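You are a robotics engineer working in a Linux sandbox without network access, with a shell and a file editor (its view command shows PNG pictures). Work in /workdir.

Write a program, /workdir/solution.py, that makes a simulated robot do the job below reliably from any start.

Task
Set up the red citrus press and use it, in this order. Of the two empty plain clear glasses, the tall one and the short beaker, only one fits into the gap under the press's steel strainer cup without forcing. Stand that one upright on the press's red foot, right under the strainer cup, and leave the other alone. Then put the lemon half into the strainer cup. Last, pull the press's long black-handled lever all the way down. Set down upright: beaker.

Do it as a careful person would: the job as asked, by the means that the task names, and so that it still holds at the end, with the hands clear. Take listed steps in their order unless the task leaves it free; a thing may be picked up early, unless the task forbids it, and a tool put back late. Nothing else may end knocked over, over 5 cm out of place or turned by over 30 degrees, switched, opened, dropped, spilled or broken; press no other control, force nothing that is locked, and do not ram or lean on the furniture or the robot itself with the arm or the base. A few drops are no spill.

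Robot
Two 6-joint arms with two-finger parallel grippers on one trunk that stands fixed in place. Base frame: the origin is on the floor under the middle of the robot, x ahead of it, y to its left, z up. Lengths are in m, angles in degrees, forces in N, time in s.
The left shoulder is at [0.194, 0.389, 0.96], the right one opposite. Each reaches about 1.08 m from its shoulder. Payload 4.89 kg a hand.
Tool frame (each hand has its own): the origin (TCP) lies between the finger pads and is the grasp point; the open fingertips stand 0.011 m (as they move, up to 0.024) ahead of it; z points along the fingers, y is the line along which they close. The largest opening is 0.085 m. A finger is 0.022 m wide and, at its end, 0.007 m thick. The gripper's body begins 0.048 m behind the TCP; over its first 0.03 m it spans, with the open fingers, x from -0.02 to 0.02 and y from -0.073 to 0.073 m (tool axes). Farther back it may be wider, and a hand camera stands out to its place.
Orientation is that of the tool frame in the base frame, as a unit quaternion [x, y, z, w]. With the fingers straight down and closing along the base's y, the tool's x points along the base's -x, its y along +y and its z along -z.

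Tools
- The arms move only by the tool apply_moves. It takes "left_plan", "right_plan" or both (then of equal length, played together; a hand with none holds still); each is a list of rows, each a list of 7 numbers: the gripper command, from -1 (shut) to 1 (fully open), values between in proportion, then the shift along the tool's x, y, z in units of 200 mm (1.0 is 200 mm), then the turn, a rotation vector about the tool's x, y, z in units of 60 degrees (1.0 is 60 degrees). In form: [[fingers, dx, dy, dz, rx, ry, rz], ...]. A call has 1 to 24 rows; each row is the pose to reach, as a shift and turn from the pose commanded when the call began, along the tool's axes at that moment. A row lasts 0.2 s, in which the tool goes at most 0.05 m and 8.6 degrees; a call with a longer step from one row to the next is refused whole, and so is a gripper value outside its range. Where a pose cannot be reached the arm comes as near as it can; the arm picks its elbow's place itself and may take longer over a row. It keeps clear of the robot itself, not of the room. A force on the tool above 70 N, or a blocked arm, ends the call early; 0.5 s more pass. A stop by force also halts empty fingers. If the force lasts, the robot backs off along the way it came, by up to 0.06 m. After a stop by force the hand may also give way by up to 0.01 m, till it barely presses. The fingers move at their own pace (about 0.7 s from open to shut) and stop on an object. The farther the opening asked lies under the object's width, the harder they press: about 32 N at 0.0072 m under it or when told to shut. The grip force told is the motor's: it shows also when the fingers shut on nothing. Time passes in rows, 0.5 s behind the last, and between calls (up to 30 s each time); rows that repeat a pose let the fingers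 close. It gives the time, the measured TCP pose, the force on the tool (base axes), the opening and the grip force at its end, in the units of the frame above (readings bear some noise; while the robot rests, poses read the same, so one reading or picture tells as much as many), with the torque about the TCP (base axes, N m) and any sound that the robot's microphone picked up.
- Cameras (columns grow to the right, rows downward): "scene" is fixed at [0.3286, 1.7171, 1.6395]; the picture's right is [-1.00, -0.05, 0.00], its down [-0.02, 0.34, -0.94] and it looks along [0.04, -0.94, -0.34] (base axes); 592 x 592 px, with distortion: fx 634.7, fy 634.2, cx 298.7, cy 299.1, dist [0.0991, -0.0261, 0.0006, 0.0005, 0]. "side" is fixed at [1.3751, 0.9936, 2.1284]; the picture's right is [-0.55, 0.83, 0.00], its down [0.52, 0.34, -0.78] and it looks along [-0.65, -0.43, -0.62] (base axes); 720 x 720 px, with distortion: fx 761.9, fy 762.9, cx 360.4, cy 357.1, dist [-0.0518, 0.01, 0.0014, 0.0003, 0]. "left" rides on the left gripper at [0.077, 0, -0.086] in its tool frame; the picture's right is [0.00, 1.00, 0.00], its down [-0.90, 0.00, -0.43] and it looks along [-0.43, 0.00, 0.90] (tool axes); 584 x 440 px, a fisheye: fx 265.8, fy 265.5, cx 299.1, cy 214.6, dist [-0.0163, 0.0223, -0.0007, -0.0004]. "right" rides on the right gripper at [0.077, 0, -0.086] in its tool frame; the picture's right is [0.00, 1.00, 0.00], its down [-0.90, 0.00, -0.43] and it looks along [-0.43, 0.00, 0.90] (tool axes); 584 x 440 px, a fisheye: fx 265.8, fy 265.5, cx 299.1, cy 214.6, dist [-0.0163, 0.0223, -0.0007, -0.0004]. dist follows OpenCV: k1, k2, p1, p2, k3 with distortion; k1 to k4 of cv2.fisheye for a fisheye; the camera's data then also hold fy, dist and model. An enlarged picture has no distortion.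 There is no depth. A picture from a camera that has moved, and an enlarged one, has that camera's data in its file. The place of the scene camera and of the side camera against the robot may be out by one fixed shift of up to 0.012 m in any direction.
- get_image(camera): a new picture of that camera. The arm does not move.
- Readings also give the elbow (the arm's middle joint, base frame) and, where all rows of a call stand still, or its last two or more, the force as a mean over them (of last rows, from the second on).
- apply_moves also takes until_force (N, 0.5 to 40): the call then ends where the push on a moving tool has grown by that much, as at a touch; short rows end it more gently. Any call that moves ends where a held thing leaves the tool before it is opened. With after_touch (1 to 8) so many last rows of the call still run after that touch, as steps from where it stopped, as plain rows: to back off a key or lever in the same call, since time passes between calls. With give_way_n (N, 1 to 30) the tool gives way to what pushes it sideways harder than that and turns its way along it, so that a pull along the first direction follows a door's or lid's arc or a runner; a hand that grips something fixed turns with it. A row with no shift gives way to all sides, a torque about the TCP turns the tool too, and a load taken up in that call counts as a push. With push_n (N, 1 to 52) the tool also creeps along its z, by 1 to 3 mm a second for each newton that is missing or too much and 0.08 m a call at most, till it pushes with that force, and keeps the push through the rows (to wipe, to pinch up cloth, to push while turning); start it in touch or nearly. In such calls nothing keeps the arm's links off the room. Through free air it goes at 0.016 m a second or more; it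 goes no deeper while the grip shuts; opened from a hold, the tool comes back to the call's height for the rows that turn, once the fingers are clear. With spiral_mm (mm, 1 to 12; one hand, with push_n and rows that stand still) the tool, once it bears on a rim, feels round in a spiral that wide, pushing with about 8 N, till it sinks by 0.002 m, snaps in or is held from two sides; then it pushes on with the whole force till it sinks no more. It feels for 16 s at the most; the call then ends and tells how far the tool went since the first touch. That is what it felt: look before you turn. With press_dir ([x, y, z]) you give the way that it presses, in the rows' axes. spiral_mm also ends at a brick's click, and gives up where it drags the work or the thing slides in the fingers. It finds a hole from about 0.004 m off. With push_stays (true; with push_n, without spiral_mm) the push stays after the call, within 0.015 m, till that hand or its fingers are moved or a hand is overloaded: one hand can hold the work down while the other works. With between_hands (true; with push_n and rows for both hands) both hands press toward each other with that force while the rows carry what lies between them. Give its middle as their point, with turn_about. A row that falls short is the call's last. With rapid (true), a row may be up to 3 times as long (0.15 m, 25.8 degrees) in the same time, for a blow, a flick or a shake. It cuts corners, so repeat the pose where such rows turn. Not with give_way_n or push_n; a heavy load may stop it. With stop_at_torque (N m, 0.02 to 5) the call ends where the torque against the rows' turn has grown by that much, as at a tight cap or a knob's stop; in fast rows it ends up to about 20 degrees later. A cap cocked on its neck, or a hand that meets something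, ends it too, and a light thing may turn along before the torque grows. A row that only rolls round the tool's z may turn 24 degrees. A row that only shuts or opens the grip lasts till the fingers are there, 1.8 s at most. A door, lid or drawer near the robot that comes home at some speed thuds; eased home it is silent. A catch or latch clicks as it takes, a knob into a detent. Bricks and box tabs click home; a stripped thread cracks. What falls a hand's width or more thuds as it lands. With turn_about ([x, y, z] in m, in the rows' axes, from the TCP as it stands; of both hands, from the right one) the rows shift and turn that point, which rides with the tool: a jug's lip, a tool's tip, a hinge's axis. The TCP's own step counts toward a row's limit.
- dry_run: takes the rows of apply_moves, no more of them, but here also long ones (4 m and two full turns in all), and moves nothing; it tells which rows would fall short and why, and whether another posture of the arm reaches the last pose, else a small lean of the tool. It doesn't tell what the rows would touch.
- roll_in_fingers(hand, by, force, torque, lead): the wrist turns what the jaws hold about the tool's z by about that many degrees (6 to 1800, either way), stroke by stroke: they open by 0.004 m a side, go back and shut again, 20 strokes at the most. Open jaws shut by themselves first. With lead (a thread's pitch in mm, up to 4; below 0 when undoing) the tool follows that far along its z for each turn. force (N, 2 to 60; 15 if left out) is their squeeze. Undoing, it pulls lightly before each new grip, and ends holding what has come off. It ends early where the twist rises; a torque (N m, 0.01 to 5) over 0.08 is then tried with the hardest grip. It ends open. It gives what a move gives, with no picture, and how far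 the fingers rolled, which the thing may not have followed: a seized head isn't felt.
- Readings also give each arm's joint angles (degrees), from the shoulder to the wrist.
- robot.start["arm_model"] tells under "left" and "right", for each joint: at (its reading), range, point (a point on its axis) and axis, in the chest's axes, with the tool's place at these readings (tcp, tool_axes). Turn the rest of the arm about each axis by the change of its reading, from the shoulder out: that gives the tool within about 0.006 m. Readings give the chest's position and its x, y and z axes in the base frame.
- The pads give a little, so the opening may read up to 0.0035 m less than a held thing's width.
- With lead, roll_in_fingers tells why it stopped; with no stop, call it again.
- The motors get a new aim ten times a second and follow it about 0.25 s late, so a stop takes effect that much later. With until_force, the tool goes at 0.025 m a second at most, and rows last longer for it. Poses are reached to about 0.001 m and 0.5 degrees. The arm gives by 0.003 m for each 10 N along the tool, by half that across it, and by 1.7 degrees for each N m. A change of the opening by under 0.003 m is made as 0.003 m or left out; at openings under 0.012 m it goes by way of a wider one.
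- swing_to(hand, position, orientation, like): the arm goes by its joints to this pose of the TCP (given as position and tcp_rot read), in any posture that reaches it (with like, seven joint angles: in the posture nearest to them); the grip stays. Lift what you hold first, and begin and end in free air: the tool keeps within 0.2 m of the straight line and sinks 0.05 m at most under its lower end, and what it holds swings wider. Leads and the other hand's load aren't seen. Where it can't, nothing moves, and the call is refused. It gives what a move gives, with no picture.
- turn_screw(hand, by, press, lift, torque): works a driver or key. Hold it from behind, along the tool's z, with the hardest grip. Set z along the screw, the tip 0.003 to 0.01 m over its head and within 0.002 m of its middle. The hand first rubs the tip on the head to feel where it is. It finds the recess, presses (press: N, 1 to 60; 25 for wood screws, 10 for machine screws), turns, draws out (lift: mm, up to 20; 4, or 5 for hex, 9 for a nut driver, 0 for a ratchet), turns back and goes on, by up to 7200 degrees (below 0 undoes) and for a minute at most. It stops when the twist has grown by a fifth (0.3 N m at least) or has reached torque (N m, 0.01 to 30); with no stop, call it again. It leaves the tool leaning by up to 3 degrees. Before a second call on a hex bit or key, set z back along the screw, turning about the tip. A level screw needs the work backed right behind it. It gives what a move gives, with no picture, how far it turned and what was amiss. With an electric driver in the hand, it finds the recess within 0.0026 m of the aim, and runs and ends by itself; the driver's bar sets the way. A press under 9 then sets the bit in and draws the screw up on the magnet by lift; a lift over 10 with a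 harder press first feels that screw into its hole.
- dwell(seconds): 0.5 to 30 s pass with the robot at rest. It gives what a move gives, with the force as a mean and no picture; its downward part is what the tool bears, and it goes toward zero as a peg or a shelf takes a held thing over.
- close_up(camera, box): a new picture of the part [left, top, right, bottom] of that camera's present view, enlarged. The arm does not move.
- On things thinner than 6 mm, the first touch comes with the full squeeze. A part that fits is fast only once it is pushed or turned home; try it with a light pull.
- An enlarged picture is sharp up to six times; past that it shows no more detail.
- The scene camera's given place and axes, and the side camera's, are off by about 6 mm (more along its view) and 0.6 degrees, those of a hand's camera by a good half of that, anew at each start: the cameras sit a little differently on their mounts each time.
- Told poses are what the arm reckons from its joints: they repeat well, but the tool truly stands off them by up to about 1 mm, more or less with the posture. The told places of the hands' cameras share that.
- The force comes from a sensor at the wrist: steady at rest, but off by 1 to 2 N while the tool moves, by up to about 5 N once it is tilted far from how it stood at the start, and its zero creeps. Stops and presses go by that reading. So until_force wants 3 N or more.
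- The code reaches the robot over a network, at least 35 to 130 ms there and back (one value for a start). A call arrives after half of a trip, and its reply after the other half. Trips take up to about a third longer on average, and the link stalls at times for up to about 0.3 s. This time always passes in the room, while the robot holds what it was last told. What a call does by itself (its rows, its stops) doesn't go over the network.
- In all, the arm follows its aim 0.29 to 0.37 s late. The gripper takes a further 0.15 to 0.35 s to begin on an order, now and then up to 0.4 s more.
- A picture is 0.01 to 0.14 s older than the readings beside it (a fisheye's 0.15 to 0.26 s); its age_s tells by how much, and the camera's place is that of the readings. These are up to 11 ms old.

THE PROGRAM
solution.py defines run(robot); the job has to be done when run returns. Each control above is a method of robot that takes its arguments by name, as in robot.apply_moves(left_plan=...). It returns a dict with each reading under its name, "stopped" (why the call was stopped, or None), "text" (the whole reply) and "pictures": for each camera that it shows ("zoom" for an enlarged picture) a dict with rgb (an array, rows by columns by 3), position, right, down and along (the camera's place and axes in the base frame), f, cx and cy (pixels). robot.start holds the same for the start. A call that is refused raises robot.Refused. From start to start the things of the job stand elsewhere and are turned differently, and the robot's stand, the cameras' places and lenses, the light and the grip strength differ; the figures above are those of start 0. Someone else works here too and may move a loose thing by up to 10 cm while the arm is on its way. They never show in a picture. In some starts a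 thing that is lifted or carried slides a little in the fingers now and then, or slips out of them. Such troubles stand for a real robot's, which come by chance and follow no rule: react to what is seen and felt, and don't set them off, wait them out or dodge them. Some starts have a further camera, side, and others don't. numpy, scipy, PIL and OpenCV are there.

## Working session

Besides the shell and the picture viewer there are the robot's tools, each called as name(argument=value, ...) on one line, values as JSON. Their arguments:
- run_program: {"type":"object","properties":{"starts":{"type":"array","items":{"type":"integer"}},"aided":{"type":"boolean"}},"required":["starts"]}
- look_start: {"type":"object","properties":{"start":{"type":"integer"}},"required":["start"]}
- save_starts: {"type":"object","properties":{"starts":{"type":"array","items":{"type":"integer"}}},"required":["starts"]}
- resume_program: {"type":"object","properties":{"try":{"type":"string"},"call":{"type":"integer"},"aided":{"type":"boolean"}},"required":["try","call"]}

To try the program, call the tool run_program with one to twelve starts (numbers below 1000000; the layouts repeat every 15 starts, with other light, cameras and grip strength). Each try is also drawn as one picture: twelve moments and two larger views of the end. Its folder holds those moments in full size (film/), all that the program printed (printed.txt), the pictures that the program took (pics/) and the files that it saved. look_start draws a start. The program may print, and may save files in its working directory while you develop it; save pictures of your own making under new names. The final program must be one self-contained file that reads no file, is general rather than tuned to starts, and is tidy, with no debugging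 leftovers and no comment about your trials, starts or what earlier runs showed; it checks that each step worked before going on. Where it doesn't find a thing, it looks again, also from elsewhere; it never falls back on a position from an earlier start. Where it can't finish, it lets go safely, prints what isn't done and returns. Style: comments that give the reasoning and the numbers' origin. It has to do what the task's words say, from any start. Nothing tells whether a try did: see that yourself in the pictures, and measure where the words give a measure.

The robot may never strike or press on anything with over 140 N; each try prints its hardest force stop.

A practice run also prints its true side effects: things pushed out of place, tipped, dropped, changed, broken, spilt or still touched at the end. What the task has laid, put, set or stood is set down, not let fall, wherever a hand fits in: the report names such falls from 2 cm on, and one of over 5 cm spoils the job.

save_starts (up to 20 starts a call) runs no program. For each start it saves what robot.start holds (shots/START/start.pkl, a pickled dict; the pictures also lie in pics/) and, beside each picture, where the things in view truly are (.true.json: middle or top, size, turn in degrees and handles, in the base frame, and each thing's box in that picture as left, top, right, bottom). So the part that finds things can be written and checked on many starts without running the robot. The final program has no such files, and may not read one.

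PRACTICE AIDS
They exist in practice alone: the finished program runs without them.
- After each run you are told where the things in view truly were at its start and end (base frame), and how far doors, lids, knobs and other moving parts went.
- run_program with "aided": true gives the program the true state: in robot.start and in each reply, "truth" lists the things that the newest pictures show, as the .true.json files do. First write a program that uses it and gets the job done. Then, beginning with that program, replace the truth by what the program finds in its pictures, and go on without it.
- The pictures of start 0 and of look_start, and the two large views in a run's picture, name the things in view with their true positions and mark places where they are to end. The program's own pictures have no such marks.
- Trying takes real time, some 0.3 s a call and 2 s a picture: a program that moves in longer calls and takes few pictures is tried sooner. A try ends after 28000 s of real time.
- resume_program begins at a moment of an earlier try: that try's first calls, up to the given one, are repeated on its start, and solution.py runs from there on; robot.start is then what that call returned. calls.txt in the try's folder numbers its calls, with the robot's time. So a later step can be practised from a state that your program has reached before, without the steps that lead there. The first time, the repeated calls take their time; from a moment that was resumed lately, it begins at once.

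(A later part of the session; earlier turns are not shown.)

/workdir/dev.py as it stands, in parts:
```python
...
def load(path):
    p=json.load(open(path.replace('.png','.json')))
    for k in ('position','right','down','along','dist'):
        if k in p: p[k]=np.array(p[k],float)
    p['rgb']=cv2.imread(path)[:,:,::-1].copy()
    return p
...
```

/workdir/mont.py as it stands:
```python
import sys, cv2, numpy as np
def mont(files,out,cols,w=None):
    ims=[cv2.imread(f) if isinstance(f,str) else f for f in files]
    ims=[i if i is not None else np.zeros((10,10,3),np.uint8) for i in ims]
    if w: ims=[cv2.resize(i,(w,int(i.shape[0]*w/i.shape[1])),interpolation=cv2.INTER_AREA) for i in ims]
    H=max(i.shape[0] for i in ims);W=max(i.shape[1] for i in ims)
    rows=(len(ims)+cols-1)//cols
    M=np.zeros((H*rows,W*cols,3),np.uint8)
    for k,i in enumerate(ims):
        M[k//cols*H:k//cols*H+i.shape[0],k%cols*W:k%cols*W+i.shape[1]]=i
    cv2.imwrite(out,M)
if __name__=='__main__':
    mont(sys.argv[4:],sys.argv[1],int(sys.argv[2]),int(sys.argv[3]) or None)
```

run_program(starts=[2,4,5,6,7,8,9,10,11,12,13,14], aided=true)

```text
start 2: the program crashed; ended at 8 s after 9 calls; force stops 0; side effects: none; picture: runs/008_start2/film.png
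truly, at the start (base frame, m): juice beaker middle [0.829, 0.139, 0.943], turned 98.0 degrees; foot of the press top [0.65, 0.01, 0.912], turned 0.0 degrees; lemon half middle [0.75, 0.398, 0.94], turned -31.0 degrees; press's strainer top [0.65, 0.01, 1.075], turned 0.0 degrees; press lever middle [0.65, -0.101, 1.298], turned to 100.0 degrees (shut 100.0, open 0.0); wooden board middle [0.75, 0.398, 0.911], turned 3.0 degrees; syrup pump middle [0.815, -0.001, 1.094], slid to -0.0 (shut 0.0, open 0.013)
truly, at the end (base frame, m): juice beaker middle [0.829, 0.139, 0.943], turned 98.0 degrees; foot of the press top [0.65, 0.01, 0.912], turned 0.0 degrees; lemon half middle [0.75, 0.398, 0.94], turned -31.0 degrees; press's strainer top [0.65, 0.01, 1.075], turned 0.0 degrees; press lever middle [0.65, -0.101, 1.298], turned to 100.0 degrees (shut 100.0, open 0.0); syrup pump middle [0.815, -0.001, 1.094], slid to -0.0 (shut 0.0, open 0.013); sugar syrup bottle middle [0.815, -0.02, 0.981], turned 180.0 degrees; lid middle [0.94, 0.01, 1.066], turned 170.0 degrees; lemon juice bottle middle [0.94, 0.01, 0.986], turned 170.0 degrees; wooden board middle [0.75, 0.398, 0.911], turned 3.0 degrees; lid middle [0.965, -0.135, 1.136], turned 175.0 degrees; tall glass middle [0.96, 0.363, 0.975], turned 0.0 degrees; gin bottle middle [0.965, -0.135, 1.021], turned 175.0 degrees
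truly, parts that move: press lever turns from 100 (shut) to 0 (open) degrees: 100 at the start, 100 to 100 on the way, 100 at the end; syrup pump slides from 0 (shut) to 13 (open) mm: -0 at the start, -0 to -0 on the way, -0 at the end
Traceback (most recent call last):
  File "solution.py", line 64, in run
    zoom('left',p,b+0.06*UP,0.12); shot('side')
    ~~~~^^^^^^^^^^^^^^^^^^^^^^^^^
  File "solution.py", line 35, in zoom
    c=dev.proj(pic,P); h=half*pic['f']/np.linalg.norm(P-pic['position']); H,W=pic['rgb'].shape[:2]
  File "/workdir/dev.py", line 9, in proj
    d=np.asarray(P,float)-p['position']
                          ~^^^^^^^^^^^^
TypeError: 'NoneType' object is not subscriptable

start 4: the program ran to its end; ended at 62 s after 61 calls; force stops 0; side effects: none; picture: runs/008_start4/film.png
truly, at the start (base frame, m): juice beaker middle [0.853, 0.213, 0.943], turned -144.0 degrees; foot of the press top [0.7, 0.01, 0.912], turned 0.0 degrees; lemon half middle [0.821, 0.374, 0.94], turned 14.0 degrees; press's strainer top [0.7, 0.01, 1.075], turned 0.0 degrees; press lever middle [0.7, -0.101, 1.298], turned to 100.0 degrees (shut 100.0, open 0.0)
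truly, at the end (base frame, m): juice beaker middle [0.7, 0.01, 0.955], turned 166.0 degrees; foot of the press top [0.7, 0.01, 0.912], turned 0.0 degrees; lemon half middle [0.699, 0.01, 1.093], turned -47.0 degrees; press's strainer top [0.7, 0.01, 1.075], turned 0.0 degrees; press lever middle [0.7, -0.101, 1.298], turned to 100.0 degrees (shut 100.0, open 0.0); syrup pump middle [0.865, -0.001, 1.094], slid to -0.0 (shut 0.0, open 0.013); sugar syrup bottle middle [0.865, -0.02, 0.981], turned 180.0 degrees; lid middle [0.99, 0.01, 1.066], turned 170.0 degrees; lemon juice bottle middle [0.99, 0.01, 0.986], turned 170.0 degrees; lid middle [1.015, -0.135, 1.136], turned 175.0 degrees; gin bottle middle [1.015, -0.135, 1.021], turned 175.0 degrees
truly, parts that move: press lever turns from 100 (shut) to 0 (open) degrees: 100 at the start, 100 to 100 on the way, 100 at the end; syrup pump slides from 0 (shut) to 13 (open) mm: -0 at the start, -0 to -0 on the way, -0 at the end

start 5: the program ran to its end; ended at 57 s after 53 calls; force stops 0; side effects: none; picture: runs/008_start5/film.png
truly, at the start (base frame, m): juice beaker middle [0.852, 0.072, 0.943], turned 65.0 degrees; foot of the press top [0.7, -0.04, 0.912], turned 0.0 degrees; lemon half middle [0.786, 0.334, 0.94], turned -60.0 degrees; press's strainer top [0.7, -0.04, 1.075], turned 0.0 degrees; press lever middle [0.7, -0.151, 1.298], turned to 100.0 degrees (shut 100.0, open 0.0); syrup pump middle [0.865, -0.051, 1.094], slid to -0.0 (shut 0.0, open 0.013)
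truly, at the end (base frame, m): juice beaker middle [0.7, -0.039, 0.955], turned 5.0 degrees; foot of the press top [0.7, -0.04, 0.912], turned 0.0 degrees; lemon half middle [0.7, -0.04, 1.093], turned -119.0 degrees; press's strainer top [0.7, -0.04, 1.075], turned 0.0 degrees; press lever middle [0.7, -0.151, 1.298], turned to 100.0 degrees (shut 100.0, open 0.0); syrup pump middle [0.865, -0.051, 1.094], slid to -0.0 (shut 0.0, open 0.013); sugar syrup bottle middle [0.865, -0.07, 0.981], turned 180.0 degrees; lid middle [0.99, -0.04, 1.066], turned 170.0 degrees; lemon juice bottle middle [0.99, -0.04, 0.986], turned 170.0 degrees; lid middle [1.015, -0.185, 1.136], turned 175.0 degrees; gin bottle middle [1.015, -0.185, 1.021], turned 175.0 degrees
truly, parts that move: press lever turns from 100 (shut) to 0 (open) degrees: 100 at the start, 100 to 100 on the way, 100 at the end; syrup pump slides from 0 (shut) to 13 (open) mm: -0 at the start, -0 to -0 on the way, -0 at the end

start 6: the program ran to its end; ended at 55 s after 53 calls; force stops 0; side effects: none; picture: runs/008_start6/film.png
truly, at the start (base frame, m): juice beaker middle [0.751, 0.088, 0.943], turned 46.0 degrees; foot of the press top [0.65, -0.04, 0.912], turned 0.0 degrees; lemon half middle [0.815, 0.242, 0.94], turned 67.0 degrees; press's strainer top [0.65, -0.04, 1.075], turned 0.0 degrees; press lever middle [0.65, -0.151, 1.298], turned to 100.0 degrees (shut 100.0, open 0.0); wooden board middle [0.75, 0.284, 0.911], turned 3.0 degrees; syrup pump middle [0.815, -0.051, 1.094], slid to -0.0 (shut 0.0, open 0.013)
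truly, at the end (base frame, m): juice beaker middle [0.65, -0.04, 0.955], turned -15.0 degrees; foot of the press top [0.65, -0.04, 0.912], turned 0.0 degrees; lemon half middle [0.65, -0.039, 1.093], turned 7.0 degrees; press's strainer top [0.65, -0.04, 1.075], turned 0.0 degrees; press lever middle [0.65, -0.151, 1.298], turned to 100.0 degrees (shut 100.0, open 0.0); syrup pump middle [0.815, -0.051, 1.094], slid to -0.0 (shut 0.0, open 0.013); sugar syrup bottle middle [0.815, -0.07, 0.981], turned 180.0 degrees; lid middle [0.94, -0.04, 1.066], turned 170.0 degrees; lemon juice bottle middle [0.94, -0.04, 0.986], turned 170.0 degrees; lid middle [0.965, -0.185, 1.136], turned 175.0 degrees; gin bottle middle [0.965, -0.185, 1.021], turned 175.0 degrees; wooden board middle [0.75, 0.284, 0.911], turned 3.0 degrees
truly, parts that move: press lever turns from 100 (shut) to 0 (open) degrees: 100 at the start, 100 to 100 on the way, 100 at the end; syrup pump slides from 0 (shut) to 13 (open) mm: -0 at the start, -0 to -0 on the way, -0 at the end

start 7: the program crashed; ended at 24 s after 28 calls; force stops 0; side effects: juice beaker is still touched; picture: runs/008_start7/film.png
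truly, at the start (base frame, m): juice beaker middle [0.363, 0.561, 0.943], turned 179.0 degrees; foot of the press top [0.523, 0.396, 0.912], turned 45.0 degrees; lemon half middle [0.286, 0.803, 0.94], turned 57.0 degrees; press's strainer top [0.523, 0.396, 1.075], turned 45.0 degrees; press lever middle [0.601, 0.318, 1.298], turned to 100.0 degrees (shut 100.0, open 0.0)
truly, at the end (base frame, m): juice beaker middle [0.37, 0.552, 0.962], turned 165.0 degrees; foot of the press top [0.523, 0.396, 0.912], turned 45.0 degrees; lemon half middle [0.286, 0.803, 0.94], turned 57.0 degrees; press's strainer top [0.523, 0.396, 1.075], turned 45.0 degrees; press lever middle [0.601, 0.318, 1.298], turned to 100.0 degrees (shut 100.0, open 0.0); wooden board middle [0.243, 0.717, 0.911], turned 48.0 degrees; tall glass middle [0.416, 0.841, 0.975], turned 45.0 degrees; sugar syrup bottle middle [0.661, 0.491, 0.981], turned -135.0 degrees; syrup pump middle [0.648, 0.505, 1.094], slid to -0.0 (shut 0.0, open 0.013); lemon juice bottle middle [0.728, 0.601, 0.986], turned -145.0 degrees; top bar drawer unit drawer middle [0.53, 0.82, 0.777], slid to 0.0 (shut 0.0, open 0.475); lid middle [0.728, 0.601, 1.066], turned -145.0 degrees
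truly, parts that move: press lever turns from 100 (shut) to 0 (open) degrees: 100 at the start, 100 to 100 on the way, 100 at the end; syrup pump slides from 0 (shut) to 13 (open) mm: -0 at the start, -0 to -0 on the way, -0 at the end; top bar drawer unit drawer slides from 0 (shut) to 475 (open) mm: 0 at the start, 0 to 0 on the way, 0 at the end; second bar drawer unit drawer slides from 0 (shut) to 475 (open) mm: 0 at the start, 0 to 0 on the way, 0 at the end
Traceback (most recent call last):
  File "solution.py", line 80, in run
    L.follow([(e[0]-0.015*UP,e[1])],speed=0.01,until_force=3); L.grip(0.085); robot.tag='beakerout'
    ~~~~~~~~^^^^^^^^^^^^^^^^^^^^^^^^^^^^^^^^^^^^^^^^^^^^^^^^^
  File "/workdir/lib.py", line 255, in follow
    reply = self.robot.apply_moves(**{self.hand + "_plan": rows.round(5).tolist()}, **options)
  File "solution.py", line 10, in f
    r=getattr(s.r,name)(**kw); s.n+=1
Refused: row 1 steps farther than a row can; nothing moved

start 8: the program ran to its end; ended at 61 s after 61 calls; force stops 0; side effects: none; picture: runs/008_start8/film.png
truly, at the start (base frame, m): juice beaker middle [0.777, 0.04, 0.943], turned 10.0 degrees; foot of the press top [0.65, -0.09, 0.912], turned 0.0 degrees; lemon half middle [0.82, 0.355, 0.94], turned 73.0 degrees; press's strainer top [0.65, -0.09, 1.075], turned 0.0 degrees; press lever middle [0.65, -0.201, 1.298], turned to 100.0 degrees (shut 100.0, open 0.0); syrup pump middle [0.815, -0.101, 1.094], slid to -0.0 (shut 0.0, open 0.013); wooden board middle [0.75, 0.389, 0.911], turned 3.0 degrees; sugar syrup bottle middle [0.815, -0.12, 0.981], turned 180.0 degrees
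truly, at the end (base frame, m): juice beaker middle [0.649, -0.091, 0.955], turned -60.0 degrees; foot of the press top [0.65, -0.09, 0.912], turned 0.0 degrees; lemon half middle [0.649, -0.09, 1.093], turned 12.0 degrees; press's strainer top [0.65, -0.09, 1.075], turned 0.0 degrees; press lever middle [0.65, -0.201, 1.298], turned to 100.0 degrees (shut 100.0, open 0.0); syrup pump middle [0.815, -0.101, 1.094], slid to -0.0 (shut 0.0, open 0.013); sugar syrup bottle middle [0.815, -0.12, 0.981], turned 180.0 degrees; lid middle [0.94, -0.09, 1.066], turned 170.0 degrees; lemon juice bottle middle [0.94, -0.09, 0.986], turned 170.0 degrees; lid middle [0.965, -0.235, 1.136], turned 175.0 degrees; gin bottle middle [0.965, -0.235, 1.021], turned 175.0 degrees
truly, parts that move: press lever turns from 100 (shut) to 0 (open) degrees: 100 at the start, 100 to 100 on the way, 100 at the end; syrup pump slides from 0 (shut) to 13 (open) mm: -0 at the start, -0 to -0 on the way, -0 at the end; top bar drawer unit drawer slides from 0 (shut) to 475 (open) mm: 0 at the start, 0 to 0 on the way, 0 at the end; second bar drawer unit drawer slides from 0 (shut) to 475 (open) mm: 0 at the start, 0 to 0 on the way, 0 at the end

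start 9: the program ran to its end; ended at 57 s after 51 calls; force stops 0; side effects: none; picture: runs/008_start9/film.png
truly, at the start (base frame, m): juice beaker middle [0.809, 0.105, 0.943], turned -110.0 degrees; foot of the press top [0.7, -0.09, 0.912], turned 0.0 degrees; lemon half middle [1.031, 0.326, 0.94], turned -18.0 degrees; press's strainer top [0.7, -0.09, 1.075], turned 0.0 degrees; press lever middle [0.7, -0.201, 1.298], turned to 100.0 degrees (shut 100.0, open 0.0); syrup pump middle [0.865, -0.101, 1.094], slid to -0.0 (shut 0.0, open 0.013)
truly, at the end (base frame, m): juice beaker middle [0.7, -0.091, 0.955], turned -180.0 degrees; foot of the press top [0.7, -0.09, 0.912], turned 0.0 degrees; lemon half middle [0.701, -0.091, 1.093], turned -78.0 degrees; press's strainer top [0.7, -0.09, 1.075], turned 0.0 degrees; press lever middle [0.7, -0.201, 1.298], turned to 100.0 degrees (shut 100.0, open 0.0); syrup pump middle [0.865, -0.101, 1.094], slid to -0.0 (shut 0.0, open 0.013); sugar syrup bottle middle [0.865, -0.12, 0.981], turned 180.0 degrees; lid middle [0.99, -0.09, 1.066], turned 170.0 degrees; lemon juice bottle middle [0.99, -0.09, 0.986], turned 170.0 degrees; lid middle [1.015, -0.235, 1.136], turned 175.0 degrees; gin bottle middle [1.015, -0.235, 1.021], turned 175.0 degrees
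truly, parts that move: press lever turns from 100 (shut) to 0 (open) degrees: 100 at the start, 100 to 100 on the way, 100 at the end; syrup pump slides from 0 (shut) to 13 (open) mm: -0 at the start, -0 to -0 on the way, -0 at the end; top bar drawer unit drawer slides from 0 (shut) to 475 (open) mm: 0 at the start, 0 to 0 on the way, 0 at the end; second bar drawer unit drawer slides from 0 (shut) to 475 (open) mm: 0 at the start, 0 to 0 on the way, 0 at the end

start 10: the program ran to its end; ended at 63 s after 59 calls; force stops 0; side effects: none; picture: runs/008_start10/film.png
truly, at the start (base frame, m): juice beaker middle [0.842, 0.185, 0.943], turned -130.0 degrees; foot of the press top [0.7, -0.04, 0.912], turned 0.0 degrees; lemon half middle [0.793, 0.375, 0.94], turned 145.0 degrees; press's strainer top [0.7, -0.04, 1.075], turned 0.0 degrees; press lever middle [0.7, -0.151, 1.298], turned to 100.0 degrees (shut 100.0, open 0.0); syrup pump middle [0.865, -0.051, 1.094], slid to -0.0 (shut 0.0, open 0.013)
truly, at the end (base frame, m): juice beaker middle [0.7, -0.039, 0.955], turned 150.0 degrees; foot of the press top [0.7, -0.04, 0.912], turned 0.0 degrees; lemon half middle [0.701, -0.04, 1.093], turned 87.0 degrees; press's strainer top [0.7, -0.04, 1.075], turned 0.0 degrees; press lever middle [0.7, -0.151, 1.298], turned to 100.0 degrees (shut 100.0, open 0.0); syrup pump middle [0.865, -0.051, 1.094], slid to -0.0 (shut 0.0, open 0.013); sugar syrup bottle middle [0.865, -0.07, 0.981], turned 180.0 degrees; lid middle [0.99, -0.04, 1.066], turned 170.0 degrees; lemon juice bottle middle [0.99, -0.04, 0.986], turned 170.0 degrees; lid middle [1.015, -0.185, 1.136], turned 175.0 degrees; gin bottle middle [1.015, -0.185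, 1.021], turned 175.0 degrees
truly, parts that move: press lever turns from 100 (shut) to 0 (open) degrees: 100 at the start, 100 to 100 on the way, 100 at the end; syrup pump slides from 0 (shut) to 13 (open) mm: -0 at the start, -0 to -0 on the way, -0 at the end; top bar drawer unit drawer slides from 0 (shut) to 475 (open) mm: 0 at the start, 0 to 0 on the way, 0 at the end

start 11: the program ran to its end; ended at 62 s after 53 calls; force stops 0; side effects: none; picture: runs/008_start11/film.png
truly, at the start (base frame, m): juice beaker middle [0.866, 0.16, 0.943], turned -160.0 degrees; foot of the press top [0.65, -0.04, 0.912], turned 0.0 degrees; lemon half middle [0.835, 0.367, 0.94], turned 166.0 degrees; press's strainer top [0.65, -0.04, 1.075], turned 0.0 degrees; press lever middle [0.65, -0.151, 1.298], turned to 100.0 degrees (shut 100.0, open 0.0); wooden board middle [0.75, 0.343, 0.911], turned 3.0 degrees; syrup pump middle [0.815, -0.051, 1.094], slid to -0.0 (shut 0.0, open 0.013)
truly, at the end (base frame, m): juice beaker middle [0.65, -0.042, 0.955], turned 120.0 degrees; foot of the press top [0.65, -0.04, 0.912], turned 0.0 degrees; lemon half middle [0.649, -0.041, 1.093], turned 105.0 degrees; press's strainer top [0.65, -0.04, 1.075], turned 0.0 degrees; press lever middle [0.65, -0.151, 1.298], turned to 100.0 degrees (shut 100.0, open 0.0); syrup pump middle [0.815, -0.051, 1.094], slid to -0.0 (shut 0.0, open 0.013); sugar syrup bottle middle [0.815, -0.07, 0.981], turned 180.0 degrees; lid middle [0.94, -0.04, 1.066], turned 170.0 degrees; lemon juice bottle middle [0.94, -0.04, 0.986], turned 170.0 degrees; lid middle [0.965, -0.185, 1.136], turned 175.0 degrees; gin bottle middle [0.965, -0.185, 1.021], turned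 175.0 degrees
truly, parts that move: press lever turns from 100 (shut) to 0 (open) degrees: 100 at the start, 100 to 100 on the way, 100 at the end; syrup pump slides from 0 (shut) to 13 (open) mm: -0 at the start, -0 to -0 on the way, -0 at the end; top bar drawer unit drawer slides from 0 (shut) to 475 (open) mm: 0 at the start, 0 to 0 on the way, 0 at the end; second bar drawer unit drawer slides from 0 (shut) to 475 (open) mm: 0 at the start, 0 to 0 on the way, 0 at the end

start 12: the program ran to its end; ended at 58 s after 53 calls; force stops 0; side effects: none; picture: runs/008_start12/film.png
truly, at the start (base frame, m): juice beaker middle [0.699, 0.211, 0.943], turned 93.0 degrees; foot of the press top [0.7, -0.04, 0.912], turned 0.0 degrees; lemon half middle [0.752, 0.332, 0.94], turned 164.0 degrees; press's strainer top [0.7, -0.04, 1.075], turned 0.0 degrees; press lever middle [0.7, -0.151, 1.298], turned to 100.0 degrees (shut 100.0, open 0.0); wooden board middle [0.688, 0.385, 0.911], turned 3.0 degrees; syrup pump middle [0.865, -0.051, 1.094], slid to -0.0 (shut 0.0, open 0.013)
truly, at the end (base frame, m): juice beaker middle [0.698, -0.037, 0.955], turned 43.0 degrees; foot of the press top [0.7, -0.04, 0.912], turned 0.0 degrees; lemon half middle [0.702, -0.043, 1.093], turned 102.0 degrees; press's strainer top [0.7, -0.04, 1.075], turned 0.0 degrees; press lever middle [0.7, -0.151, 1.298], turned to 100.0 degrees (shut 100.0, open 0.0); syrup pump middle [0.865, -0.051, 1.094], slid to -0.0 (shut 0.0, open 0.013); sugar syrup bottle middle [0.865, -0.07, 0.981], turned 180.0 degrees; lid middle [0.99, -0.04, 1.066], turned 170.0 degrees; lemon juice bottle middle [0.99, -0.04, 0.986], turned 170.0 degrees; lid middle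 [1.015, -0.185, 1.136], turned 175.0 degrees; gin bottle middle [1.015, -0.185, 1.021], turned 175.0 degrees
truly, parts that move: press lever turns from 100 (shut) to 0 (open) degrees: 100 at the start, 100 to 100 on the way, 100 at the end; syrup pump slides from 0 (shut) to 13 (open) mm: -0 at the start, -0 to -0 on the way, -0 at the end

start 13: the program ran to its end; ended at 54 s after 53 calls; force stops 0; side effects: lemon half broken; picture: runs/008_start13/film.png
truly, at the start (base frame, m): juice beaker middle [0.684, 0.145, 0.943], turned -104.0 degrees; foot of the press top [0.7, -0.04, 0.912], turned 0.0 degrees; lemon half middle [0.764, 0.32, 0.94], turned 42.0 degrees; press's strainer top [0.7, -0.04, 1.075], turned 0.0 degrees; press lever middle [0.7, -0.151, 1.298], turned to 100.0 degrees (shut 100.0, open 0.0); wooden board middle [0.8, 0.329, 0.911], turned 3.0 degrees; syrup pump middle [0.865, -0.051, 1.094], slid to -0.0 (shut 0.0, open 0.013)
truly, at the end (base frame, m): juice beaker middle [0.7, -0.039, 0.955], turned -154.0 degrees; foot of the press top [0.7, -0.04, 0.912], turned 0.0 degrees; lemon half middle [0.7, -0.039, 1.093], turned -18.0 degrees; press's strainer top [0.7, -0.04, 1.075], turned 0.0 degrees; press lever middle [0.7, -0.151, 1.298], turned to 100.0 degrees (shut 100.0, open 0.0); syrup pump middle [0.865, -0.051, 1.094], slid to -0.0 (shut 0.0, open 0.013); sugar syrup bottle middle [0.865, -0.07, 0.981], turned 180.0 degrees; lid middle [0.99, -0.04, 1.066], turned 170.0 degrees; lemon juice bottle middle [0.99, -0.04, 0.986], turned 170.0 degrees; lid middle [1.015, -0.185, 1.136], turned 175.0 degrees; gin bottle middle [1.015, -0.185, 1.021], turned 175.0 degrees; wooden board middle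 [0.8, 0.329, 0.911], turned 3.0 degrees
truly, parts that move: press lever turns from 100 (shut) to 0 (open) degrees: 100 at the start, 100 to 100 on the way, 100 at the end; syrup pump slides from 0 (shut) to 13 (open) mm: -0 at the start, -0 to -0 on the way, -0 at the end

start 14: the program crashed; ended at 9 s after 9 calls; force stops 0; side effects: none; picture: runs/008_start14/film.png
truly, at the start (base frame, m): juice beaker middle [0.926, 0.075, 0.943], turned 139.0 degrees; foot of the press top [0.7, -0.09, 0.912], turned 0.0 degrees; lemon half middle [0.784, 0.232, 0.94], turned -53.0 degrees; press's strainer top [0.7, -0.09, 1.075], turned 0.0 degrees; press lever middle [0.7, -0.201, 1.298], turned to 100.0 degrees (shut 100.0, open 0.0); syrup pump middle [0.865, -0.101, 1.094], slid to -0.0 (shut 0.0, open 0.013); wooden board middle [0.8, 0.249, 0.911], turned 3.0 degrees
truly, at the end (base frame, m): juice beaker middle [0.926, 0.075, 0.943], turned 139.0 degrees; foot of the press top [0.7, -0.09, 0.912], turned 0.0 degrees; lemon half middle [0.784, 0.232, 0.94], turned -53.0 degrees; press's strainer top [0.7, -0.09, 1.075], turned 0.0 degrees; press lever middle [0.7, -0.201, 1.298], turned to 100.0 degrees (shut 100.0, open 0.0); syrup pump middle [0.865, -0.101, 1.094], slid to -0.0 (shut 0.0, open 0.013); sugar syrup bottle middle [0.865, -0.12, 0.981], turned 180.0 degrees; lid middle [0.99, -0.09, 1.066], turned 170.0 degrees; wooden board middle [0.8, 0.249, 0.911], turned 3.0 degrees; lemon juice bottle middle [0.99, -0.09, 0.986], turned 170.0 degrees; lid middle [1.015, -0.235, 1.136], turned 175.0 degrees; tall glass middle [1.01, 0.214, 0.975], turned 0.0 degrees; gin bottle middle [1.015, -0.235, 1.021], turned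 175.0 degrees
truly, parts that move: press lever turns from 100 (shut) to 0 (open) degrees: 100 at the start, 100 to 100 on the way, 100 at the end; syrup pump slides from 0 (shut) to 13 (open) mm: -0 at the start, -0 to -0 on the way, -0 at the end
Traceback (most recent call last):
  File "solution.py", line 64, in run
    zoom('left',p,b+0.06*UP,0.12); shot('side')
    ~~~~^^^^^^^^^^^^^^^^^^^^^^^^^
  File "solution.py", line 35, in zoom
    c=dev.proj(pic,P); h=half*pic['f']/np.linalg.norm(P-pic['position']); H,W=pic['rgb'].shape[:2]
  File "/workdir/dev.py", line 9, in proj
    d=np.asarray(P,float)-p['position']
                          ~^^^^^^^^^^^^
TypeError: 'NoneType' object is not subscriptable
```

```bash
cd /workdir; grep -E "MOVED|LOST|NO LOOK|heard" runs/008*/log.txt | cut -c1-330
```

```text
runs/008_start10/log.txt:   MOVED lemon at pre [ 0.052 -0.029  0.   ]
runs/008_start14/log.txt:   NO LOOK beakerlook
runs/008_start2/log.txt:   NO LOOK beakerlook
runs/008_start4/log.txt:   MOVED beaker at pre [-0.029 -0.083  0.   ]
runs/008_start8/log.txt:   MOVED beaker at pre [0.012 0.078 0.   ]
runs/008_start9/log.txt:   NO LOOK lemonlook
```

```bash
cd /workdir
f(){ sed -e "s/stopped in row/STOP/; s/(left hand): the force on the tool changed by as much as was asked; the commanded pose now l.*  \[('j/ [('j/; s/('juice', //; s/('lemon', //" | cut -c1-170; }
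echo 13; grep lemon[a-z] runs/008_start13/log.txt | f; echo 12;  grep -E "^[0-9]+ [0-9.]+ (lemon|beaker)" runs/008_start12/log.txt | f; echo 7; tail -8 runs/008_start7/log.txt | f; grep -h -A1 "lemonin.*o 0.05" runs/008*/log.txt | grep lemonin | f
```

```text
13
35 34.7 lemonlook [0.7236, 0.3306, 1.0745] F [-0.2, 0.2, -0.1] o 0.0853   [[0.7, -0.039, 0.955], 0), [0.764, 0.32, 0.94], 0)]
   look lemonlook (np.float64(-15.0), 60, 0.25)
38 36.1 lemonpre [0.7637, 0.3201, 0.9976] F [-0.8, 0.2, -0.3] o 0.0805   [[0.7, -0.039, 0.955], 0), [0.764, 0.32, 0.94], 0)]
40 37.7 lemonin [0.7649, 0.3196, 0.9454] F [-0.4, 1.6, -0.9] o 0.0805   [[0.7, -0.039, 0.955], 0), [0.764, 0.32, 0.94], 0)]
42 39.9 lemonin [0.7646, 0.3199, 0.946] F [-1.3, 1.5, -0.2] o 0.0483   [[0.7, -0.039, 0.955], 0), [0.764, 0.32, 0.94], 0)]
43 41.1 lemonlift [0.7647, 0.3198, 0.9716] F [-0.4, 0.6, -1.1] o 0.0481   [[0.7, -0.039, 0.955], 0), [0.764, 0.32, 0.966], 1)]
45 43.7 lemoncarry [0.6992, 0.1201, 0.9725] F [0.0, 0.5, -1.7] o 0.0481   [[0.7, -0.039, 0.955], 0), [0.699, 0.121, 0.966], 0)]
46 45.9 lemonrise [0.7002, 0.0798, 1.1277] F [0.2, 0.8, -2.0] o 0.0481   [[0.7, -0.039, 0.955], 0), [0.7, 0.08, 1.122], 0)]
48 47.9 lemonover [0.7003, -0.0404, 1.1229] F [-0.6, 0.8, -1.9] o 0.0481   [[0.7, -0.039, 0.955], 0), [0.7, -0.04, 1.117], 0)]
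50 50.6 lemondown [0.7001, -0.0394, 1.0992] F [-0.3, 0.5, -0.4] o 0.0481 STOP 11  [[0.7, -0.039, 0.955], 0), [0.7, -0.039, 1.093], 0)]
51 51.9 lemondown [0.7001, -0.0394, 1.0992] F [-0.6, 0.1, -1.1] o 0.054   [[0.7, -0.039, 0.955], 0), [0.7, -0.039, 1.093], 0)]
52 54.4 lemonup [0.7005, -0.0102, 1.1828] F [-0.2, 0.8, -1.7] o 0.054   [[0.7, -0.039, 0.955], 0), [0.7, -0.039, 1.093], 0)]
12
10 13.3 beakerlook [0.6546, 0.219, 1.0745] F [0.0, 0.2, -0.1] o 0.0851   [[0.699, 0.211, 0.943], 0), [0.752, 0.332, 0.94], 0)]
14 15.4 beakerpre [0.6802, 0.2148, 1.0227] F [-0.2, 0.3, 1.4] o 0.0851   [[0.699, 0.211, 0.943], 0), [0.752, 0.332, 0.94], 0)]
17 17.4 beakerin [0.6955, 0.2113, 0.9478] F [-0.9, 0.8, 1.6] o 0.0851   [[0.699, 0.211, 0.943], 0), [0.752, 0.332, 0.94], 0)]
19 19.8 beakerin [0.6955, 0.2114, 0.9479] F [-0.9, 0.9, 1.2] o 0.0635   [[0.699, 0.211, 0.943], 0), [0.752, 0.332, 0.94], 0)]
20 21.2 beakerlift [0.6946, 0.2116, 0.9678] F [-0.9, 0.4, -0.1] o 0.0644   [[0.695, 0.212, 0.954], 8), [0.752, 0.332, 0.94], 0)]
22 23.7 beakerentry [0.6281, 0.0847, 0.9686] F [0.5, 2.4, -1.3] o 0.0641   [[0.629, 0.084, 0.958], 5), [0.752, 0.332, 0.94], 0)]
25 26.7 beakerunder [0.6983, -0.0372, 0.9677] F [0.5, 2.3, 0.1] o 0.0641   [[0.699, -0.038, 0.957], 5), [0.752, 0.332, 0.94], 0)]
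27 27.9 beakerdown [0.698, -0.037, 0.9676] F [0.4, 2.3, 0.8] o 0.0641 STOP 3  [[0.699, -0.037, 0.957], 5), [0.752, 0.332, 0.94], 0)]
28 29.4 beakerdown [0.698, -0.037, 0.9676] F [0.4, 2.4, -0.3] o 0.0851   [[0.698, -0.037, 0.955], 0), [0.752, 0.332, 0.94], 0)]
29 32.1 beakerout [0.6328, 0.0759, 1.0686] F [0.3, 1.9, -0.3] o 0.0851   [[0.698, -0.037, 0.955], 0), [0.752, 0.332, 0.94], 0)]
31 33.8 beakercheck [0.6523, 0.0428, 1.0621] F [0.5, 1.6, -0.8] o 0.0851   [[0.698, -0.037, 0.955], 0), [0.752, 0.332, 0.94], 0)]
35 38.0 lemonlook [0.7117, 0.3434, 1.0739] F [-0.4, -0.1, 0.1] o 0.0851   [[0.698, -0.037, 0.955], 0), [0.752, 0.332, 0.94], 0)]
38 39.6 lemonpre [0.7514, 0.332, 0.9976] F [-0.2, 0.4, -0.1] o 0.0799   [[0.698, -0.037, 0.955], 0), [0.752, 0.332, 0.94], 0)]
40 41.3 lemonin [0.7524, 0.3317, 0.9453] F [0.1, 0.7, 0.5] o 0.0799   [[0.698, -0.037, 0.955], 0), [0.752, 0.332, 0.94], 0)]
42 43.7 lemonin [0.7524, 0.3318, 0.9457] F [0.1, 0.6, 0.8] o 0.0504   [[0.698, -0.037, 0.955], 0), [0.752, 0.332, 0.94], 0)]
43 45.1 lemonlift [0.7522, 0.3318, 0.9718] F [0.2, 0.4, -0.8] o 0.0504   [[0.698, -0.037, 0.955], 0), [0.752, 0.332, 0.966], 1)]
45 48.0 lemoncarry [0.7002, 0.1203, 0.9729] F [0.7, 1.2, -1.2] o 0.0481   [[0.698, -0.037, 0.955], 0), [0.701, 0.119, 0.962], 3)]
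46 50.2 lemonrise [0.6993, 0.0797, 1.1283] F [0.1, 1.0, -1.0] o 0.0481   [[0.698, -0.037, 0.955], 0), [0.7, 0.079, 1.118], 3)]
48 52.3 lemonover [0.7007, -0.0399, 1.1228] F [0.4, 1.3, -0.7] o 0.0468   [[0.698, -0.037, 0.955], 0), [0.702, -0.042, 1.109], 5)]
50 54.4 lemondown [0.7006, -0.0398, 1.1094] F [0.5, 0.9, 0.3] o 0.0468 STOP 7  [[0.698, -0.037, 0.955], 0), [0.702, -0.042, 1.095], 5)]
51 55.8 lemondown [0.7005, -0.0399, 1.1095] F [0.6, 0.9, 0.1] o 0.0533   [[0.698, -0.037, 0.955], 0), [0.702, -0.043, 1.093], 0)]
52 58.2 lemonup [0.7001, -0.0099, 1.1826] F [0.2, 1.2, -0.4] o 0.0533   [[0.698, -0.037, 0.955], 0), [0.702, -0.043, 1.093], 0)]
7
   look beakerlook (np.float64(85.0), 50, 0.22)
14 15.2 beakerpre [0.3611, 0.5427, 1.0235] F [0.3, -0.3, 1.6] o 0.0852   [[0.363, 0.561, 0.943], 0), [0.286, 0.803, 0.94], 0)]
17 17.1 beakerin [0.3627, 0.5567, 0.9481] F [-0.2, -1.1, 2.0] o 0.0852   [[0.363, 0.561, 0.943], 0), [0.286, 0.803, 0.94], 0)]
19 19.0 beakerin [0.3628, 0.5567, 0.9482] F [-0.1, -0.9, 1.7] o 0.0648   [[0.363, 0.562, 0.943], 0), [0.286, 0.803, 0.94], 0)]
20 20.1 beakerlift [0.3631, 0.5568, 0.9676] F [-0.1, -1.1, -0.3] o 0.0648   [[0.363, 0.562, 0.962], 0), [0.286, 0.803, 0.94], 0)]
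22 21.5 beakerentry [0.3681, 0.5474, 0.9678] F [-0.3, -1.2, -0.2] o 0.0648   [[0.37, 0.552, 0.962], 0), [0.286, 0.803, 0.94], 0)]
25 22.6 beakerunder [0.368, 0.5474, 0.9678] F [0.0, -1.2, -0.2] o 0.0648   [[0.37, 0.552, 0.962], 0), [0.286, 0.803, 0.94], 0)]
27 23.8 beakerdown [0.368, 0.5474, 0.9678] F [-0.1, -1.3, -0.3] o 0.0648   [[0.37, 0.552, 0.962], 0), [0.286, 0.803, 0.94], 0)]
48 47.8 lemonin [0.845, 0.3461, 0.9457] F [0.4, 0.2, 1.6] o 0.0529   [[0.7, -0.039, 0.955], 0), [0.845, 0.346, 0.94], 0)]
42 46.0 lemonin [0.8352, 0.3666, 0.9469] F [-2.1, -0.6, 2.8] o 0.0524   [[0.65, -0.042, 0.955], 0), [0.835, 0.365, 0.94], 0)]
42 43.7 lemonin [0.7524, 0.3318, 0.9457] F [0.1, 0.6, 0.8] o 0.0504   [[0.698, -0.037, 0.955], 0), [0.752, 0.332, 0.94], 0)]
50 47.0 lemonin [0.8215, 0.374, 0.9457] F [0.0, 0.6, 3.3] o 0.0528   [[0.7, 0.01, 0.955], 0), [0.821, 0.374, 0.94], 0)]
42 41.9 lemonin [0.7867, 0.3336, 0.9456] F [-0.5, 0.2, 0.0] o 0.0526   [[0.7, -0.039, 0.955], 0), [0.786, 0.334, 0.94], 0)]
42 39.7 lemonin [0.8157, 0.2421, 0.946] F [-0.1, -0.3, -0.8] o 0.0527   [[0.65, -0.04, 0.955], 0), [0.815, 0.242, 0.94], 0)]
50 45.6 lemonin [0.8208, 0.3551, 0.9463] F [-1.6, -0.5, 1.1] o 0.0504   [[0.649, -0.091, 0.955], 0), [0.82, 0.354, 0.94], 0)]
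40 40.5 lemonin [1.0308, 0.3265, 0.9454] F [-0.6, 0.5, 0.0] o 0.0532   [[0.7, -0.091, 0.955], 0), [1.031, 0.326, 0.94], 0)]
```

```bash
cd /workdir; python3 - <<'E'
import json,glob
for f in sorted(glob.glob('runs/00[78]*/log.json')):
    L=json.load(open(f))
    print(f.split('/')[1],[(r['tag'][:9],r['read']['left_opening'],r['read']['left_grip_force']) for r in L if r['call']=='apply_moves' and r['tag'] in('beakerlift','lemonlift','lemonover')])
E
python3 mont.py v/a.jpg 4 440 runs/008_start13/pics/0{41,44,49}_left.png $(ls runs/008_start13/pics/*left.png | tail -1) runs/008_start12/pics/0{18,21,49}_left.png  $(ls runs/008_start12/pics/*left.png | tail -1)
```

```text
007_start0 [('beakerlif', 0.0644, 32.1), ('lemonlift', 0.0528, 30.3), ('lemonover', 0.0528, 30.5)]
007_start1 [('beakerlif', 0.0636, 37.5), ('lemonlift', 0.0511, 34.1), ('lemonover', 0.0511, 34.7)]
008_start10 [('beakerlif', 0.0644, 23.8), ('lemonlift', 0.0529, 23.7), ('lemonover', 0.0529, 23.6)]
008_start11 [('beakerlif', 0.0633, 34.9), ('lemonlift', 0.0524, 33.3), ('lemonover', 0.0524, 33.7)]
008_start12 [('beakerlif', 0.0644, 42.0), ('lemonlift', 0.0504, 37.9), ('lemonover', 0.0468, 33.8)]
008_start13 [('beakerlif', 0.0648, 43.9), ('lemonlift', 0.0481, 36.3), ('lemonover', 0.0481, 36.3)]
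008_start14 []
008_start2 []
008_start4 [('beakerlif', 0.0644, 27.8), ('lemonlift', 0.0528, 27.3), ('lemonover', 0.0528, 28.1)]
008_start5 [('beakerlif', 0.0647, 25.7), ('lemonlift', 0.0526, 25.1), ('lemonover', 0.0526, 25.1)]
008_start6 [('beakerlif', 0.0643, 21.2), ('lemonlift', 0.0527, 20.3), ('lemonover', 0.0527, 20.7)]
008_start7 [('beakerlif', 0.0648, 21.0)]
008_start8 [('beakerlif', 0.0636, 42.2), ('lemonlift', 0.0504, 37.3), ('lemonover', 0.0504, 36.7)]
008_start9 [('beakerlif', 0.0648, 25.0), ('lemonlift', 0.0532, 24.5), ('lemonover', 0.0529, 24.0)][ WARN:0@0.007] global loadsave.cpp:275 findDecoder imread_('runs/008_start13/pics/041_left.png'): can't open/read file: check file path/integrity
[ WARN:0@0.007] global loadsave.cpp:275 findDecoder imread_('runs/008_start13/pics/044_left.png'): can't open/read file: check file path/integrity
[ WARN:0@0.007] global loadsave.cpp:275 findDecoder imread_('runs/008_start13/pics/049_left.png'): can't open/read file: check file path/integrity
[ WARN:0@0.017] global loadsave.cpp:275 findDecoder imread_('runs/008_start12/pics/018_left.png'): can't open/read file: check file path/integrity
[ WARN:0@0.017] global loadsave.cpp:275 findDecoder imread_('runs/008_start12/pics/021_left.png'): can't open/read file: check file path/integrity
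[ WARN:0@0.017] global loadsave.cpp:275 findDecoder imread_('runs/008_start12/pics/049_left.png'): can't open/read file: check file path/integrity
```

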